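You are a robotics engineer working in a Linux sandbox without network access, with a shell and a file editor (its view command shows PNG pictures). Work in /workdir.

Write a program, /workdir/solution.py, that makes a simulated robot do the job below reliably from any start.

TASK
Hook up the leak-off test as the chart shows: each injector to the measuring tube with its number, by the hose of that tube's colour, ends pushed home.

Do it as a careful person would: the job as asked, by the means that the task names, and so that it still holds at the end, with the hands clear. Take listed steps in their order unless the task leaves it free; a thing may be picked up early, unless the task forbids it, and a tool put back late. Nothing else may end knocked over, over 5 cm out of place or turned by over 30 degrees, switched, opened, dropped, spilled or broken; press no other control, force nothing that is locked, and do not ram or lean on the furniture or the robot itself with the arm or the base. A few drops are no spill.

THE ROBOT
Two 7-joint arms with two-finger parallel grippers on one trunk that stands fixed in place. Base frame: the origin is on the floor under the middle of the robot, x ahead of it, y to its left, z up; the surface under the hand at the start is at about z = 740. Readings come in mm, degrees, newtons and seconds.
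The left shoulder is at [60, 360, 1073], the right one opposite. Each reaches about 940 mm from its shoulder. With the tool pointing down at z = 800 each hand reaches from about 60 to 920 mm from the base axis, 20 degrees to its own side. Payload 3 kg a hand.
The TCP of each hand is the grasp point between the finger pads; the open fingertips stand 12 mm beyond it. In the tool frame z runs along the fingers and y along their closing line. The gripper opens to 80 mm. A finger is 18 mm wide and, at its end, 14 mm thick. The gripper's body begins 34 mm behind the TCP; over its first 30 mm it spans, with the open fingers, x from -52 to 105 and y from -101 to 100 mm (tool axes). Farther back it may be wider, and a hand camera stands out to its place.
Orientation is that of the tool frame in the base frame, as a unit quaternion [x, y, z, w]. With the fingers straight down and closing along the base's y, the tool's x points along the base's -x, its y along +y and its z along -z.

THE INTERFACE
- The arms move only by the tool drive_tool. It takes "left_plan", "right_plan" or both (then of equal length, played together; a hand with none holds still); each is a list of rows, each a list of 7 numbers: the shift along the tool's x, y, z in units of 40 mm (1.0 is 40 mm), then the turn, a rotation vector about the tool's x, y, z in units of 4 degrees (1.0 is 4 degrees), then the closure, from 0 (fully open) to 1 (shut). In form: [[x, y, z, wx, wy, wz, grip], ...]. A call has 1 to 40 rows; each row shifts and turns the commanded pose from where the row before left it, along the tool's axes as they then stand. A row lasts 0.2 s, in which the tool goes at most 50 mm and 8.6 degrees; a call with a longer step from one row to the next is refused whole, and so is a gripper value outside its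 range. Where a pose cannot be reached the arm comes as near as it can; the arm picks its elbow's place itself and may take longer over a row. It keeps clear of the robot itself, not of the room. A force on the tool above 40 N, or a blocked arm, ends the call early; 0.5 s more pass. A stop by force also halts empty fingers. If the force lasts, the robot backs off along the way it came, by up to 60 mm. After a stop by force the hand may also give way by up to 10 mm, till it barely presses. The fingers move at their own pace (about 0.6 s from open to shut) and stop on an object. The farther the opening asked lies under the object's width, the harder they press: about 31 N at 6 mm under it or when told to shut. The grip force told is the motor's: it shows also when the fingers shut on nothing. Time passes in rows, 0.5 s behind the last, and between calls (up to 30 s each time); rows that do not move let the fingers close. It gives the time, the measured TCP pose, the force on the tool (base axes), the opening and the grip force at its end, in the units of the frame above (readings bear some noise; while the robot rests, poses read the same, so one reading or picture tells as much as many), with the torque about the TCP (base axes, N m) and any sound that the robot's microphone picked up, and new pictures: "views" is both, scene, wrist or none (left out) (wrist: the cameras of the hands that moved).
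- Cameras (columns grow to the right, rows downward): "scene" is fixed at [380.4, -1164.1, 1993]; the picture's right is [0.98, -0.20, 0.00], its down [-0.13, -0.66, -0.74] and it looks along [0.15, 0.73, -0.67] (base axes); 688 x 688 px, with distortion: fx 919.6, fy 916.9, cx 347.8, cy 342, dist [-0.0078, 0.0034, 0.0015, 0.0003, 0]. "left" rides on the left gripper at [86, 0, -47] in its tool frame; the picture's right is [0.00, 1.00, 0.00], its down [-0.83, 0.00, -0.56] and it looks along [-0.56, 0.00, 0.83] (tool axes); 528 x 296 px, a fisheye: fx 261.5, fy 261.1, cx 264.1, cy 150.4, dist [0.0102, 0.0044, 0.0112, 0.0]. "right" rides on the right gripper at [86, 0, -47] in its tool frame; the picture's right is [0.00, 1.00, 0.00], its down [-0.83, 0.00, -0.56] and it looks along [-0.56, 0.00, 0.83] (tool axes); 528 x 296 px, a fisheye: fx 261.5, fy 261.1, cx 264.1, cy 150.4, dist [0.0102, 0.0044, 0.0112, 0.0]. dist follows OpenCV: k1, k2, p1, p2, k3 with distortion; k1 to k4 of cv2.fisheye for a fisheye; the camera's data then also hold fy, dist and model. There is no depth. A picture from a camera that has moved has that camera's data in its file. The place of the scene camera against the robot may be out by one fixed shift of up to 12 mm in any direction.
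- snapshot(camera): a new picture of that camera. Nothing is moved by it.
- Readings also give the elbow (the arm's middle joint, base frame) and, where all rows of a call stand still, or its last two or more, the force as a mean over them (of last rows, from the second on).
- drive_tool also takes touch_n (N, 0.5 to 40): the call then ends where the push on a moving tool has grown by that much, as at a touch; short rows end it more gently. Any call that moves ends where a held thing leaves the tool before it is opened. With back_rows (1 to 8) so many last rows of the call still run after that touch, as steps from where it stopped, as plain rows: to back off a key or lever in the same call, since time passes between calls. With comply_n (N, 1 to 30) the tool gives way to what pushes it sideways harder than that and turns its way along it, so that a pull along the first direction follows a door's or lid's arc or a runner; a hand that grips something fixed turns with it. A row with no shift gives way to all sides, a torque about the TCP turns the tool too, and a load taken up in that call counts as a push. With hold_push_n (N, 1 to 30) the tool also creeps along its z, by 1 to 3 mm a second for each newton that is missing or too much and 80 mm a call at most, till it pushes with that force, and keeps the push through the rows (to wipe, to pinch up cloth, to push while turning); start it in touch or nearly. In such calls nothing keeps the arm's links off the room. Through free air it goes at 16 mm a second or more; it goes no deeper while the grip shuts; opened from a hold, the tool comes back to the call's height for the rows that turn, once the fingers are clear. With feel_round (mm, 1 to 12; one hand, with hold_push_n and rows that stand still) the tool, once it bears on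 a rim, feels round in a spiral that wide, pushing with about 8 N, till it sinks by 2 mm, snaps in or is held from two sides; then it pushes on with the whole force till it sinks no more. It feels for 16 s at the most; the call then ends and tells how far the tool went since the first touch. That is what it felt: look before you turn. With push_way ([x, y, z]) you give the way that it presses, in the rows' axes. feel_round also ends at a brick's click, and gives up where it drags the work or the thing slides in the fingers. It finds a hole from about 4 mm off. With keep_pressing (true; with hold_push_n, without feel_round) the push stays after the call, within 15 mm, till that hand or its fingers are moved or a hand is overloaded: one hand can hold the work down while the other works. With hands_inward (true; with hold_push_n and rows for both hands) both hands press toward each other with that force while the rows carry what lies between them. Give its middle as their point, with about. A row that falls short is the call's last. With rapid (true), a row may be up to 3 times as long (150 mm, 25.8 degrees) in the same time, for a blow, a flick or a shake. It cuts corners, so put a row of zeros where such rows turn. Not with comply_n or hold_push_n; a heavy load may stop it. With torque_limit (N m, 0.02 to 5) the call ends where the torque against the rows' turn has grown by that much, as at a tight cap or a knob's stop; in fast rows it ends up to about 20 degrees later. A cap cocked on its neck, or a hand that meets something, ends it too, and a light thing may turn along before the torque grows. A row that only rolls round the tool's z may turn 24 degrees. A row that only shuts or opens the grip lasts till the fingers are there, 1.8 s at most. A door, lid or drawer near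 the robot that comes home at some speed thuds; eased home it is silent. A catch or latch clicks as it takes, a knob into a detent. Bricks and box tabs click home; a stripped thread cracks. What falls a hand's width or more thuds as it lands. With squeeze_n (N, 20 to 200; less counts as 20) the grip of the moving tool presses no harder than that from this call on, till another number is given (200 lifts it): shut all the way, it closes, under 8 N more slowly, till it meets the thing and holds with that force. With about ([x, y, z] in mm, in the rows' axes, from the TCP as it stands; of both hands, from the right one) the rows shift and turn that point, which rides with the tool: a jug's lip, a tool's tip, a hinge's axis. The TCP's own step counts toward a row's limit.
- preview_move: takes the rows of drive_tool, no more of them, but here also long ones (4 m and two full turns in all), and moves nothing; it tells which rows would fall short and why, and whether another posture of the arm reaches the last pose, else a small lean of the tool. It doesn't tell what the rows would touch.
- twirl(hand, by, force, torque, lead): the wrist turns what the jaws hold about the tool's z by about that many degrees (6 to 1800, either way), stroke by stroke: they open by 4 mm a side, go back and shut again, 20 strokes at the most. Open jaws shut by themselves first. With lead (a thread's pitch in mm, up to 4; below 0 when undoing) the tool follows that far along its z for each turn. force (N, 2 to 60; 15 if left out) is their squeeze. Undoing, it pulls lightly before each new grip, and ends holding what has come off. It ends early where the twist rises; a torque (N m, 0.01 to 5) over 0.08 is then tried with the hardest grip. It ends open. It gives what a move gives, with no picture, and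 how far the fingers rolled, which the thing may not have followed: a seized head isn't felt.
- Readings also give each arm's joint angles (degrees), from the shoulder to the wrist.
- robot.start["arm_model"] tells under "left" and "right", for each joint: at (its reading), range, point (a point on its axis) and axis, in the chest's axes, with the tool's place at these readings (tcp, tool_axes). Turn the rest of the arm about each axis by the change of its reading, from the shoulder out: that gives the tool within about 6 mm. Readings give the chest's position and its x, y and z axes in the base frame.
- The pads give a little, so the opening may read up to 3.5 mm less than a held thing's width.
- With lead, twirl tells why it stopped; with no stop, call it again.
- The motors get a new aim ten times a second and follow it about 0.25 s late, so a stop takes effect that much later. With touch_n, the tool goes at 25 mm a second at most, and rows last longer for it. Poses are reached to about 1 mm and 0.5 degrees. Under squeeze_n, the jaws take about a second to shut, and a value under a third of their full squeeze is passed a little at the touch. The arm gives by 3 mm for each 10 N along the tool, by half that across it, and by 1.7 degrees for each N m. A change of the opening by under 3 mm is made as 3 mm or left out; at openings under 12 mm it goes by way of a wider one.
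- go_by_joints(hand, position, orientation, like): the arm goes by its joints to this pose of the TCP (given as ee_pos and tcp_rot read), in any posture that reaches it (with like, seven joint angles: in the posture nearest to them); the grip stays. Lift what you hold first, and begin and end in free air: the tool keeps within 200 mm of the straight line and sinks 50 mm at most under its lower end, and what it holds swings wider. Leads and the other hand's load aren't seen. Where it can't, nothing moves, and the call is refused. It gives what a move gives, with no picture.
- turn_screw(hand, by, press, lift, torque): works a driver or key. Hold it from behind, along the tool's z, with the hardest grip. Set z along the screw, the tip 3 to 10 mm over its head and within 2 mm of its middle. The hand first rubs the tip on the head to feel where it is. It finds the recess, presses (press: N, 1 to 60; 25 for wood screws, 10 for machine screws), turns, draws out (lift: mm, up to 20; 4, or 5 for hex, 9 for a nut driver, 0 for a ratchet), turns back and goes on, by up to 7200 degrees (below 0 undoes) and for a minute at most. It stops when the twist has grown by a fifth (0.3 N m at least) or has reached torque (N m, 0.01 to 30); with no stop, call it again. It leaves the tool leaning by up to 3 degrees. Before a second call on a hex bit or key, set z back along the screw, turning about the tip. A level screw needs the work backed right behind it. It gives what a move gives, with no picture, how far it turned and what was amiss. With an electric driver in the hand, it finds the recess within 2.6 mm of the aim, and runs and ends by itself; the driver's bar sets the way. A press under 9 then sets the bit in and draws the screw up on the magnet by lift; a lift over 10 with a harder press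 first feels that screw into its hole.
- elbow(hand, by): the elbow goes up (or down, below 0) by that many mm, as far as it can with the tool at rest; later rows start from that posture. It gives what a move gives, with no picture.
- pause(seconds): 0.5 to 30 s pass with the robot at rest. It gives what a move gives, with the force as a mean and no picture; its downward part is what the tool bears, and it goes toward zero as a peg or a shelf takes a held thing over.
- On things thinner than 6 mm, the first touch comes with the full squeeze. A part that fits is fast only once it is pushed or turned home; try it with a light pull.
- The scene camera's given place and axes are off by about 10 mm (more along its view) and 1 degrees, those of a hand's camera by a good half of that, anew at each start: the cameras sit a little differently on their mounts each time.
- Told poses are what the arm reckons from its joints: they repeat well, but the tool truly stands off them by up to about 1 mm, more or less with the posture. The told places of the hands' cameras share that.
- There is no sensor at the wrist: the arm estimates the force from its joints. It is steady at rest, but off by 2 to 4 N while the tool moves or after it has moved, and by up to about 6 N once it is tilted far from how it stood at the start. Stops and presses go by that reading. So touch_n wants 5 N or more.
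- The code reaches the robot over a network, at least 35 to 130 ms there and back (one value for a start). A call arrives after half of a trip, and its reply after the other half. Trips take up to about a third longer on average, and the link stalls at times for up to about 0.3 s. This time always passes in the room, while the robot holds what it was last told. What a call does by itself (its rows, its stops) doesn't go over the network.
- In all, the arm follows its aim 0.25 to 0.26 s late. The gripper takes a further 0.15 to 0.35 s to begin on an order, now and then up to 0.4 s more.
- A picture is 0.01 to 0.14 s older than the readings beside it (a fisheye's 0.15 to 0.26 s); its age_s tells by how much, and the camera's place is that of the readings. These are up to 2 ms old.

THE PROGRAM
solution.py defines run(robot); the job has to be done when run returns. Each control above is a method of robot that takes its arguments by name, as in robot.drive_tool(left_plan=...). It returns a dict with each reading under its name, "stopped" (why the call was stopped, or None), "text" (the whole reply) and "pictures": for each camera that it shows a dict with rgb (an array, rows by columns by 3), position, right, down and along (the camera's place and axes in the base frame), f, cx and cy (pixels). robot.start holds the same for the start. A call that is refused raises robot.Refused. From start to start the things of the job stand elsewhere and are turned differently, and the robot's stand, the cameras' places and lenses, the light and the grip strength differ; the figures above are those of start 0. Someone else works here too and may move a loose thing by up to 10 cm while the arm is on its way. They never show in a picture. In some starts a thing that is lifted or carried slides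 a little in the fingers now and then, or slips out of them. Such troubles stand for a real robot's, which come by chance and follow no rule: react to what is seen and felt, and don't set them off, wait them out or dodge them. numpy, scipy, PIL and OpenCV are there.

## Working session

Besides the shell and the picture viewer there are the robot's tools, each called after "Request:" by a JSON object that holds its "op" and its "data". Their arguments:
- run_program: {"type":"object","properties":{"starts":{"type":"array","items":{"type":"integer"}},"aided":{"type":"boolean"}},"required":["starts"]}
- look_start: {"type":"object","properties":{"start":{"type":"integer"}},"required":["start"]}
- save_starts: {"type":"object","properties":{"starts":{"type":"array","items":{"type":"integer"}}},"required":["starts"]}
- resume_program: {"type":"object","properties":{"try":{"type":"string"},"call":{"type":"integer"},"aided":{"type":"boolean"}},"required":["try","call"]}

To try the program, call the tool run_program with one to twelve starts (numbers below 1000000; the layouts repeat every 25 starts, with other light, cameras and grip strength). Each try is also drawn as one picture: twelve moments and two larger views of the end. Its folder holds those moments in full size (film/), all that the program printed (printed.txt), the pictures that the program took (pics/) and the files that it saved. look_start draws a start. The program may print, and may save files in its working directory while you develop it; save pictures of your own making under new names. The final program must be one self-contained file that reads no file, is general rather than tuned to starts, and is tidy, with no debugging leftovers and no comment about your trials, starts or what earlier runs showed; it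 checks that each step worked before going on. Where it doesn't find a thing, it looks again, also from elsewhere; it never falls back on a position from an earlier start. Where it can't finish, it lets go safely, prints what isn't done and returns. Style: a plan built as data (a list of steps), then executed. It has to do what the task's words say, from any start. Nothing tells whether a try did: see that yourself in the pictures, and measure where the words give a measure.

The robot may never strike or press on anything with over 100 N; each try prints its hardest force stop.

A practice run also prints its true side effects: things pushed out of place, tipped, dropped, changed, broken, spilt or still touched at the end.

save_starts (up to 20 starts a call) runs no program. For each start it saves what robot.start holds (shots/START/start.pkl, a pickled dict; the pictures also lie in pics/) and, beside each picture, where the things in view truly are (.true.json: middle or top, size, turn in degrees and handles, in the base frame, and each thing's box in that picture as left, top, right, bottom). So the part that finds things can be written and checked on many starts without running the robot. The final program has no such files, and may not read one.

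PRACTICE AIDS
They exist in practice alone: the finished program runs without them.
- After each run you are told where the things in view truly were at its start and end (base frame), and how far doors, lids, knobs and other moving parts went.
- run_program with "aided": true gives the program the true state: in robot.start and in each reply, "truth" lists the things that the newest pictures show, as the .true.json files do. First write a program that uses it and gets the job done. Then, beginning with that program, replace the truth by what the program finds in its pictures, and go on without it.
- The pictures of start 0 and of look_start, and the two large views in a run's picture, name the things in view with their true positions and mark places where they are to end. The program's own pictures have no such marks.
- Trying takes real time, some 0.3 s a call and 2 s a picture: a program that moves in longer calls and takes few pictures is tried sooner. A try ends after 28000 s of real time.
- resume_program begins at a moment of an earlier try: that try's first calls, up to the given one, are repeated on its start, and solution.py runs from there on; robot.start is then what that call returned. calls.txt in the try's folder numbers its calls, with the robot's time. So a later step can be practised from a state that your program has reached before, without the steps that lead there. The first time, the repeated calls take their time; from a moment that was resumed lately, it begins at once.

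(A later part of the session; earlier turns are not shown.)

Request:
{"op": "run_program", "data": {"starts": [5013,5014,5015,5016,5017,5018,5019,5020,5021,5022,5023,5024]}}

```text
start 5013: the program ran to its end; ended at 751 s after 509 calls; force stops 0; side effects: none; picture: runs/036_start5013/film.png
truly, at the start (base frame, mm): red hose middle [635.0, -132.0, 744.0]; red hose end middle [672.0, -26.0, 747.0], turned 57.0 degrees; red hose end middle [721.0, -15.0, 747.0], turned -174.0 degrees; blue hose middle [715.0, 300.0, 746.0]; blue hose end middle [678.0, 164.0, 747.0], turned 30.0 degrees; blue hose end middle [725.0, 147.0, 747.0], turned 155.0 degrees; yellow hose middle [655.0, 264.0, 743.0]; yellow hose end middle [559.0, 147.0, 747.0], turned 107.0 degrees; yellow hose end middle [602.0, 122.0, 747.0], turned 144.0 degrees; green hose middle [504.0, -221.0, 738.0]; green hose end middle [556.0, -79.0, 747.0], turned -31.0 degrees; green hose end middle [601.0, -107.0, 747.0], turned -28.0 degrees
truly, at the end (base frame, mm): red hose middle [732.0, -45.0, 818.0]; red hose end middle [800.0, -3.0, 879.0], turned 33.0 degrees; red hose end middle [779.0, -117.0, 875.0], turned -89.0 degrees; blue hose middle [723.0, -41.0, 828.0]; blue hose end middle [780.0, -159.0, 874.0], turned -91.0 degrees; blue hose end middle [800.0, 62.0, 879.0], turned -157.0 degrees; yellow hose middle [737.0, -36.0, 846.0]; yellow hose end middle [800.0, 127.0, 880.0], turned 17.0 degrees; yellow hose end middle [779.0, -201.0, 875.0], turned 89.0 degrees; green hose middle [756.0, -23.0, 880.0]; green hose end middle [801.0, 192.0, 879.0], turned 35.0 degrees; green hose end middle [780.0, -242.0, 875.0], turned 88.0 degrees
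Setback: the dangling red end points the wrong way

start 5014: the program ran to its end; ended at 793 s after 550 calls; force stops 0; side effects: none; picture: runs/036_start5014/film.png
truly, at the start (base frame, mm): red hose middle [517.0, -152.0, 743.0]; red hose end middle [509.0, -1.0, 747.0], turned 14.0 degrees; red hose end middle [559.0, -7.0, 747.0], turned 165.0 degrees; blue hose middle [629.0, 355.0, 743.0]; blue hose end middle [592.0, 209.0, 747.0], turned 14.0 degrees; blue hose end middle [641.0, 204.0, 747.0], turned 118.0 degrees; yellow hose middle [557.0, 269.0, 743.0]; yellow hose end middle [562.0, 146.0, 747.0], turned 102.0 degrees; yellow hose end middle [608.0, 126.0, 747.0], turned 149.0 degrees; green hose middle [631.0, -106.0, 743.0]; green hose end middle [613.0, 44.0, 747.0], turned 168.0 degrees; green hose end middle [663.0, 42.0, 747.0], turned 6.0 degrees
truly, at the end (base frame, mm): red hose middle [689.0, 104.0, 826.0]; red hose end middle [750.0, 148.0, 879.0], turned 35.0 degrees; red hose end middle [730.0, 33.0, 874.0], turned 88.0 degrees; blue hose middle [671.0, 111.0, 828.0]; blue hose end middle [731.0, -9.0, 875.0], turned 90.0 degrees; blue hose end middle [750.0, 212.0, 878.0], turned 36.0 degrees; yellow hose middle [665.0, 148.0, 880.0]; yellow hose end middle [750.0, 277.0, 879.0], turned -172.0 degrees; yellow hose end middle [731.0, -51.0, 875.0], turned -98.0 degrees; green hose middle [710.0, 121.0, 911.0]; green hose end middle [750.0, 342.0, 878.0], turned -145.0 degrees; green hose end middle [730.0, -92.0, 875.0], turned -92.0 degrees
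Setback: the end did not snap into tube 1
Setback: the dangling yellow end points the wrong way

start 5015: the program ran to its end; ended at 786 s after 520 calls; force stops 0; side effects: none; picture: runs/036_start5015/film.png
truly, at the start (base frame, mm): red hose middle [465.0, -131.0, 740.0]; red hose end middle [495.0, 17.0, 747.0], turned -22.0 degrees; red hose end middle [541.0, -2.0, 747.0], turned -22.0 degrees; blue hose middle [647.0, 285.0, 743.0]; blue hose end middle [629.0, 135.0, 747.0], turned 7.0 degrees; blue hose end middle [678.0, 137.0, 747.0], turned 130.0 degrees; yellow hose middle [590.0, 170.0, 743.0]; yellow hose end middle [614.0, 54.0, 747.0], turned 74.0 degrees; yellow hose end middle [660.0, 36.0, 747.0], turned 154.0 degrees; green hose middle [568.0, -221.0, 743.0]; green hose end middle [575.0, -70.0, 747.0], turned 158.0 degrees; green hose end middle [624.0, -81.0, 747.0], turned -4.0 degrees
truly, at the end (base frame, mm): red hose middle [683.0, 0.0, 822.0]; red hose end middle [750.0, 47.0, 879.0], turned 35.0 degrees; red hose end middle [731.0, -67.0, 875.0], turned 89.0 degrees; blue hose middle [666.0, 18.0, 833.0]; blue hose end middle [750.0, 112.0, 878.0], turned -150.0 degrees; blue hose end middle [730.0, -109.0, 875.0], turned -90.0 degrees; yellow hose middle [766.0, 22.0, 912.0]; yellow hose end middle [750.0, 177.0, 880.0], turned 99.0 degrees; yellow hose end middle [730.0, -151.0, 875.0], turned -98.0 degrees; green hose middle [699.0, 31.0, 888.0]; green hose end middle [750.0, 242.0, 880.0], turned 35.0 degrees; green hose end middle [730.0, -192.0, 875.0], turned 89.0 degrees
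Setback: the dangling yellow end points the wrong way
Setback: the dangling yellow end points the wrong way

start 5016: the program ran to its end; ended at 713 s after 481 calls; force stops 0; side effects: none; picture: runs/036_start5016/film.png
truly, at the start (base frame, mm): red hose middle [622.0, -185.0, 744.0]; red hose end middle [508.0, -88.0, 747.0], turned 22.0 degrees; red hose end middle [550.0, -50.0, 747.0], turned -144.0 degrees; blue hose middle [649.0, 293.0, 743.0]; blue hose end middle [597.0, 152.0, 747.0], turned 157.0 degrees; blue hose end middle [646.0, 142.0, 747.0], turned 88.0 degrees; yellow hose middle [443.0, 187.0, 728.0]; yellow hose end middle [497.0, 47.0, 747.0], turned -146.0 degrees; yellow hose end middle [538.0, 76.0, 747.0], turned -146.0 degrees; green hose middle [585.0, -233.0, 745.0]; green hose end middle [619.0, -83.0, 747.0], turned -37.0 degrees; green hose end middle [692.0, -121.0, 748.0], turned -120.0 degrees
truly, at the end (base frame, mm): red hose middle [694.0, -47.0, 824.0]; red hose end middle [731.0, -117.0, 875.0], turned -90.0 degrees; red hose end middle [750.0, -3.0, 879.0], turned -137.0 degrees; blue hose middle [688.0, -39.0, 827.0]; blue hose end middle [751.0, 62.0, 879.0], turned 18.0 degrees; blue hose end middle [730.0, -159.0, 874.0], turned 89.0 degrees; yellow hose middle [689.0, -32.0, 844.0]; yellow hose end middle [731.0, -201.0, 875.0], turned -91.0 degrees; yellow hose end middle [750.0, 128.0, 878.0], turned -167.0 degrees; green hose middle [712.0, -29.0, 913.0]; green hose end middle [750.0, 192.0, 880.0], turned -145.0 degrees; green hose end middle [731.0, -242.0, 875.0], turned -92.0 degrees

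start 5017: the program ran to its end; ended at 706 s after 479 calls; force stops 0; side effects: none; picture: runs/036_start5017/film.png
truly, at the start (base frame, mm): red hose middle [482.0, -202.0, 743.0]; red hose end middle [511.0, -54.0, 747.0], turned -19.0 degrees; red hose end middle [558.0, -71.0, 747.0], turned -19.0 degrees; blue hose middle [549.0, 293.0, 744.0]; blue hose end middle [541.0, 132.0, 747.0], turned -157.0 degrees; blue hose end middle [638.0, 170.0, 747.0], turned 114.0 degrees; yellow hose middle [565.0, 172.0, 743.0]; yellow hose end middle [633.0, 37.0, 747.0], turned -158.0 degrees; yellow hose end middle [674.0, 65.0, 747.0], turned -156.0 degrees; green hose middle [706.0, -281.0, 743.0]; green hose end middle [646.0, -148.0, 747.0], turned -161.0 degrees; green hose end middle [691.0, -127.0, 747.0], turned 31.0 degrees
truly, at the end (base frame, mm): red hose middle [688.0, 6.0, 821.0]; red hose end middle [750.0, 47.0, 878.0], turned 34.0 degrees; red hose end middle [730.0, -67.0, 874.0], turned 88.0 degrees; blue hose middle [685.0, 13.0, 828.0]; blue hose end middle [750.0, 112.0, 878.0], turned 15.0 degrees; blue hose end middle [730.0, -109.0, 875.0], turned 90.0 degrees; yellow hose middle [690.0, 23.0, 846.0]; yellow hose end middle [731.0, -151.0, 875.0], turned -90.0 degrees; yellow hose end middle [750.0, 177.0, 879.0], turned -178.0 degrees; green hose middle [704.0, 27.0, 881.0]; green hose end middle [730.0, -192.0, 874.0], turned -93.0 degrees; green hose end middle [750.0, 243.0, 878.0], turned -146.0 degrees

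start 5018: the program ran to its end; ended at 734 s after 515 calls; force stops 0; side effects: none; picture: runs/036_start5018/film.png
truly, at the start (base frame, mm): red hose middle [519.0, -157.0, 743.0]; red hose end middle [503.0, -7.0, 747.0], turned 17.0 degrees; red hose end middle [553.0, -10.0, 747.0], turned 168.0 degrees; blue hose middle [643.0, 211.0, 743.0]; blue hose end middle [625.0, 61.0, 747.0], turned 170.0 degrees; blue hose end middle [675.0, 64.0, 747.0], turned 101.0 degrees; yellow hose middle [536.0, 258.0, 743.0]; yellow hose end middle [517.0, 108.0, 747.0], turned 143.0 degrees; yellow hose end middle [567.0, 110.0, 747.0], turned 176.0 degrees; green hose middle [615.0, -219.0, 743.0]; green hose end middle [645.0, -71.0, 747.0], turned 149.0 degrees; green hose end middle [691.0, -89.0, 747.0], turned -13.0 degrees; hose chart middle [920.0, 66.0, 873.0], turned -89.0 degrees
truly, at the end (base frame, mm): red hose middle [688.0, 2.0, 823.0]; red hose end middle [751.0, 47.0, 879.0], turned 35.0 degrees; red hose end middle [729.0, -67.0, 875.0], turned 88.0 degrees; blue hose middle [672.0, 12.0, 829.0]; blue hose end middle [750.0, 112.0, 879.0], turned -152.0 degrees; blue hose end middle [729.0, -109.0, 875.0], turned -90.0 degrees; yellow hose middle [683.0, 20.0, 849.0]; yellow hose end middle [750.0, 177.0, 879.0], turned 6.0 degrees; yellow hose end middle [730.0, -151.0, 875.0], turned 89.0 degrees; green hose middle [710.0, 22.0, 913.0]; green hose end middle [750.0, 242.0, 879.0], turned -145.0 degrees; green hose end middle [730.0, -193.0, 875.0], turned -91.0 degrees

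start 5019: the program ran to its end; ended at 745 s after 521 calls; force stops 0; side effects: none; picture: runs/036_start5019/film.png
truly, at the start (base frame, mm): red hose middle [491.0, -80.0, 723.0]; red hose end middle [533.0, 63.0, 747.0], turned -31.0 degrees; red hose end middle [577.0, 35.0, 747.0], turned -32.0 degrees; blue hose middle [713.0, 350.0, 743.0]; blue hose end middle [669.0, 216.0, 747.0], turned 139.0 degrees; blue hose end middle [714.0, 195.0, 747.0], turned 131.0 degrees; yellow hose middle [608.0, 257.0, 743.0]; yellow hose end middle [600.0, 106.0, 747.0], turned 147.0 degrees; yellow hose end middle [649.0, 112.0, 747.0], turned -180.0 degrees; green hose middle [640.0, -132.0, 743.0]; green hose end middle [685.0, 12.0, 747.0], turned 143.0 degrees; green hose end middle [729.0, -10.0, 747.0], turned -18.0 degrees
truly, at the end (base frame, mm): red hose middle [736.0, 93.0, 825.0]; red hose end middle [800.0, 147.0, 878.0], turned 20.0 degrees; red hose end middle [780.0, 33.0, 875.0], turned -90.0 degrees; blue hose middle [718.0, 121.0, 835.0]; blue hose end middle [800.0, 212.0, 879.0], turned -143.0 degrees; blue hose end middle [780.0, -9.0, 875.0], turned -90.0 degrees; yellow hose middle [730.0, 120.0, 856.0]; yellow hose end middle [800.0, 278.0, 879.0], turned 11.0 degrees; yellow hose end middle [780.0, -51.0, 876.0], turned 90.0 degrees; green hose middle [763.0, 121.0, 914.0]; green hose end middle [800.0, 342.0, 879.0], turned -145.0 degrees; green hose end middle [780.0, -93.0, 875.0], turned -91.0 degrees
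Setback: the dangling red end was missed

start 5020: the program ran to its end; ended at 796 s after 530 calls; force stops 0; side effects: none; picture: runs/036_start5020/film.png
truly, at the start (base frame, mm): red hose middle [567.0, -121.0, 743.0]; red hose end middle [555.0, 20.0, 747.0], turned 52.0 degrees; red hose end middle [604.0, 29.0, 747.0], turned 158.0 degrees; blue hose middle [604.0, 365.0, 743.0]; blue hose end middle [616.0, 215.0, 747.0], turned -178.0 degrees; blue hose end middle [665.0, 227.0, 747.0], turned 111.0 degrees; yellow hose middle [523.0, 327.0, 743.0]; yellow hose end middle [515.0, 176.0, 747.0], turned 147.0 degrees; yellow hose end middle [565.0, 181.0, 747.0], turned -180.0 degrees; green hose middle [683.0, -164.0, 743.0]; green hose end middle [619.0, -42.0, 747.0], turned -150.0 degrees; green hose end middle [658.0, -11.0, 747.0], turned 44.0 degrees
truly, at the end (base frame, mm): red hose middle [683.0, -23.0, 826.0]; red hose end middle [731.0, -67.0, 875.0], turned 98.0 degrees; red hose end middle [750.0, 47.0, 879.0], turned -124.0 degrees; blue hose middle [684.0, 8.0, 828.0]; blue hose end middle [751.0, 112.0, 879.0], turned 20.0 degrees; blue hose end middle [730.0, -109.0, 874.0], turned 89.0 degrees; yellow hose middle [689.0, 20.0, 844.0]; yellow hose end middle [730.0, -151.0, 875.0], turned -91.0 degrees; yellow hose end middle [750.0, 178.0, 878.0], turned -178.0 degrees; green hose middle [719.0, 24.0, 913.0]; green hose end middle [731.0, -193.0, 875.0], turned 89.0 degrees; green hose end middle [750.0, 242.0, 879.0], turned 35.0 degrees
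Setback: the dangling red end was missed

start 5021: the program ran to its end; ended at 749 s after 496 calls; force stops 0; side effects: none; picture: runs/036_start5021/film.png
truly, at the start (base frame, mm): red hose middle [462.0, -183.0, 739.0]; red hose end middle [493.0, -35.0, 747.0], turned -23.0 degrees; red hose end middle [539.0, -55.0, 747.0], turned -23.0 degrees; blue hose middle [666.0, 353.0, 743.0]; blue hose end middle [630.0, 213.0, 747.0], turned 151.0 degrees; blue hose end middle [677.0, 199.0, 747.0], turned 155.0 degrees; yellow hose middle [510.0, 271.0, 743.0]; yellow hose end middle [516.0, 120.0, 747.0], turned 153.0 degrees; yellow hose end middle [565.0, 130.0, 747.0], turned -174.0 degrees; green hose middle [679.0, -198.0, 743.0]; green hose end middle [607.0, -70.0, 747.0], turned -160.0 degrees; green hose end middle [651.0, -47.0, 747.0], turned 31.0 degrees; hose chart middle [933.0, -63.0, 873.0], turned -85.0 degrees
truly, at the end (base frame, mm): red hose middle [687.0, -3.0, 821.0]; red hose end middle [750.0, 47.0, 879.0], turned 34.0 degrees; red hose end middle [729.0, -67.0, 874.0], turned 88.0 degrees; blue hose middle [684.0, 15.0, 830.0]; blue hose end middle [750.0, 112.0, 880.0], turned 9.0 degrees; blue hose end middle [730.0, -109.0, 875.0], turned 89.0 degrees; yellow hose middle [689.0, 22.0, 844.0]; yellow hose end middle [730.0, -151.0, 875.0], turned -91.0 degrees; yellow hose end middle [750.0, 177.0, 878.0], turned -180.0 degrees; green hose middle [711.0, 27.0, 909.0]; green hose end middle [730.0, -192.0, 874.0], turned 88.0 degrees; green hose end middle [750.0, 243.0, 878.0], turned 36.0 degrees

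start 5022: the program ran to its end; ended at 742 s after 504 calls; force stops 0; side effects: none; picture: runs/036_start5022/film.png
truly, at the start (base frame, mm): red hose middle [621.0, -33.0, 743.0]; red hose end middle [567.0, 108.0, 747.0], turned 32.0 degrees; red hose end middle [616.0, 118.0, 747.0], turned -177.0 degrees; blue hose middle [628.0, 395.0, 745.0]; blue hose end middle [687.0, 258.0, 747.0], turned -149.0 degrees; blue hose end middle [717.0, 274.0, 747.0], turned -147.0 degrees; yellow hose middle [622.0, 410.0, 745.0]; yellow hose end middle [553.0, 274.0, 747.0], turned -18.0 degrees; yellow hose end middle [593.0, 264.0, 747.0], turned 178.0 degrees; green hose middle [749.0, -107.0, 743.0]; green hose end middle [692.0, 19.0, 747.0], turned -152.0 degrees; green hose end middle [734.0, 47.0, 747.0], turned 39.0 degrees
truly, at the end (base frame, mm): red hose middle [752.0, 105.0, 830.0]; red hose end middle [781.0, 33.0, 875.0], turned 90.0 degrees; red hose end middle [800.0, 148.0, 879.0], turned 57.0 degrees; blue hose middle [741.0, 114.0, 839.0]; blue hose end middle [800.0, 212.0, 878.0], turned 42.0 degrees; blue hose end middle [780.0, -9.0, 875.0], turned 90.0 degrees; yellow hose middle [738.0, 122.0, 843.0]; yellow hose end middle [780.0, -51.0, 875.0], turned -90.0 degrees; yellow hose end middle [800.0, 278.0, 879.0], turned -178.0 degrees; green hose middle [758.0, 125.0, 896.0]; green hose end middle [780.0, -93.0, 876.0], turned -92.0 degrees; green hose end middle [800.0, 342.0, 878.0], turned -146.0 degrees

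start 5023: the program ran to its end; ended at 691 s after 485 calls; force stops 0; side effects: none; picture: runs/036_start5023/film.png
truly, at the start (base frame, mm): red hose middle [587.0, -177.0, 743.0]; red hose end middle [605.0, -27.0, 747.0], turned 4.0 degrees; red hose end middle [653.0, -41.0, 747.0], turned 156.0 degrees; blue hose middle [577.0, 213.0, 743.0]; blue hose end middle [602.0, 61.0, 747.0], turned -162.0 degrees; blue hose end middle [646.0, 85.0, 747.0], turned -174.0 degrees; yellow hose middle [494.0, 308.0, 743.0]; yellow hose end middle [489.0, 157.0, 747.0], turned 148.0 degrees; yellow hose end middle [539.0, 164.0, 747.0], turned -178.0 degrees; green hose middle [452.0, -119.0, 736.0]; green hose end middle [505.0, 22.0, 747.0], turned -33.0 degrees; green hose end middle [547.0, -4.0, 747.0], turned -32.0 degrees
truly, at the end (base frame, mm): red hose middle [688.0, -54.0, 820.0]; red hose end middle [750.0, -3.0, 879.0], turned 35.0 degrees; red hose end middle [729.0, -117.0, 875.0], turned 89.0 degrees; blue hose middle [686.0, -26.0, 831.0]; blue hose end middle [730.0, -159.0, 875.0], turned -91.0 degrees; blue hose end middle [750.0, 63.0, 878.0], turned -176.0 degrees; yellow hose middle [689.0, -27.0, 845.0]; yellow hose end middle [730.0, -201.0, 874.0], turned -91.0 degrees; yellow hose end middle [750.0, 127.0, 878.0], turned -177.0 degrees; green hose middle [710.0, -22.0, 888.0]; green hose end middle [750.0, 192.0, 878.0], turned 35.0 degrees; green hose end middle [731.0, -243.0, 875.0], turned 89.0 degrees

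start 5024: the program ran to its end; ended at 706 s after 488 calls; force stops 0; side effects: none; picture: runs/036_start5024/film.png
truly, at the start (base frame, mm): red hose middle [603.0, -151.0, 744.0]; red hose end middle [557.0, 2.0, 747.0], turned 11.0 degrees; red hose end middle [609.0, -11.0, 747.0], turned 16.0 degrees; blue hose middle [696.0, 368.0, 743.0]; blue hose end middle [602.0, 252.0, 747.0], turned 123.0 degrees; blue hose end middle [644.0, 227.0, 747.0], turned 147.0 degrees; yellow hose middle [561.0, 265.0, 743.0]; yellow hose end middle [504.0, 129.0, 747.0], turned 92.0 degrees; yellow hose end middle [551.0, 111.0, 747.0], turned 155.0 degrees; green hose middle [674.0, -235.0, 743.0]; green hose end middle [593.0, -107.0, 747.0], turned -171.0 degrees; green hose end middle [639.0, -88.0, 747.0], turned 33.0 degrees
truly, at the end (base frame, mm): red hose middle [683.0, -8.0, 822.0]; red hose end middle [730.0, -67.0, 874.0], turned -92.0 degrees; red hose end middle [750.0, 47.0, 880.0], turned -145.0 degrees; blue hose middle [682.0, 9.0, 829.0]; blue hose end middle [750.0, 112.0, 880.0], turned 21.0 degrees; blue hose end middle [730.0, -109.0, 875.0], turned 90.0 degrees; yellow hose middle [688.0, 18.0, 848.0]; yellow hose end middle [750.0, 177.0, 878.0], turned 12.0 degrees; yellow hose end middle [729.0, -151.0, 876.0], turned 90.0 degrees; green hose middle [710.0, 22.0, 912.0]; green hose end middle [750.0, 242.0, 880.0], turned -144.0 degrees; green hose end middle [731.0, -193.0, 875.0], turned -91.0 degrees
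```

```bash
cd /workdir && cmp solution.py runs/036_start5024/solution.py && echo "same as tested"; grep -n -E 'open\(|pickle|truth|imwrite|print\(' solution.py; cat runs/03[36]_*/printed.txt | sort | uniq -c; grep -l Setback runs/03[36]_*/printed.txt | wc -l
```

```text
same as tested
1173:        print('Setback:', setback)
1189:            print('Not done:', port)
1191:        print('Not done: the kit was not found, no hose is hooked up')
      2 Setback: no dangling end of the red hose is seen
      1 Setback: the dangling blue end points the wrong way
      3 Setback: the dangling green end was missed
      1 Setback: the dangling red end points the wrong way
      4 Setback: the dangling red end was missed
      5 Setback: the dangling yellow end points the wrong way
      1 Setback: the end did not snap into tube 1
      1 Setback: the grip missed the green hose
10
```

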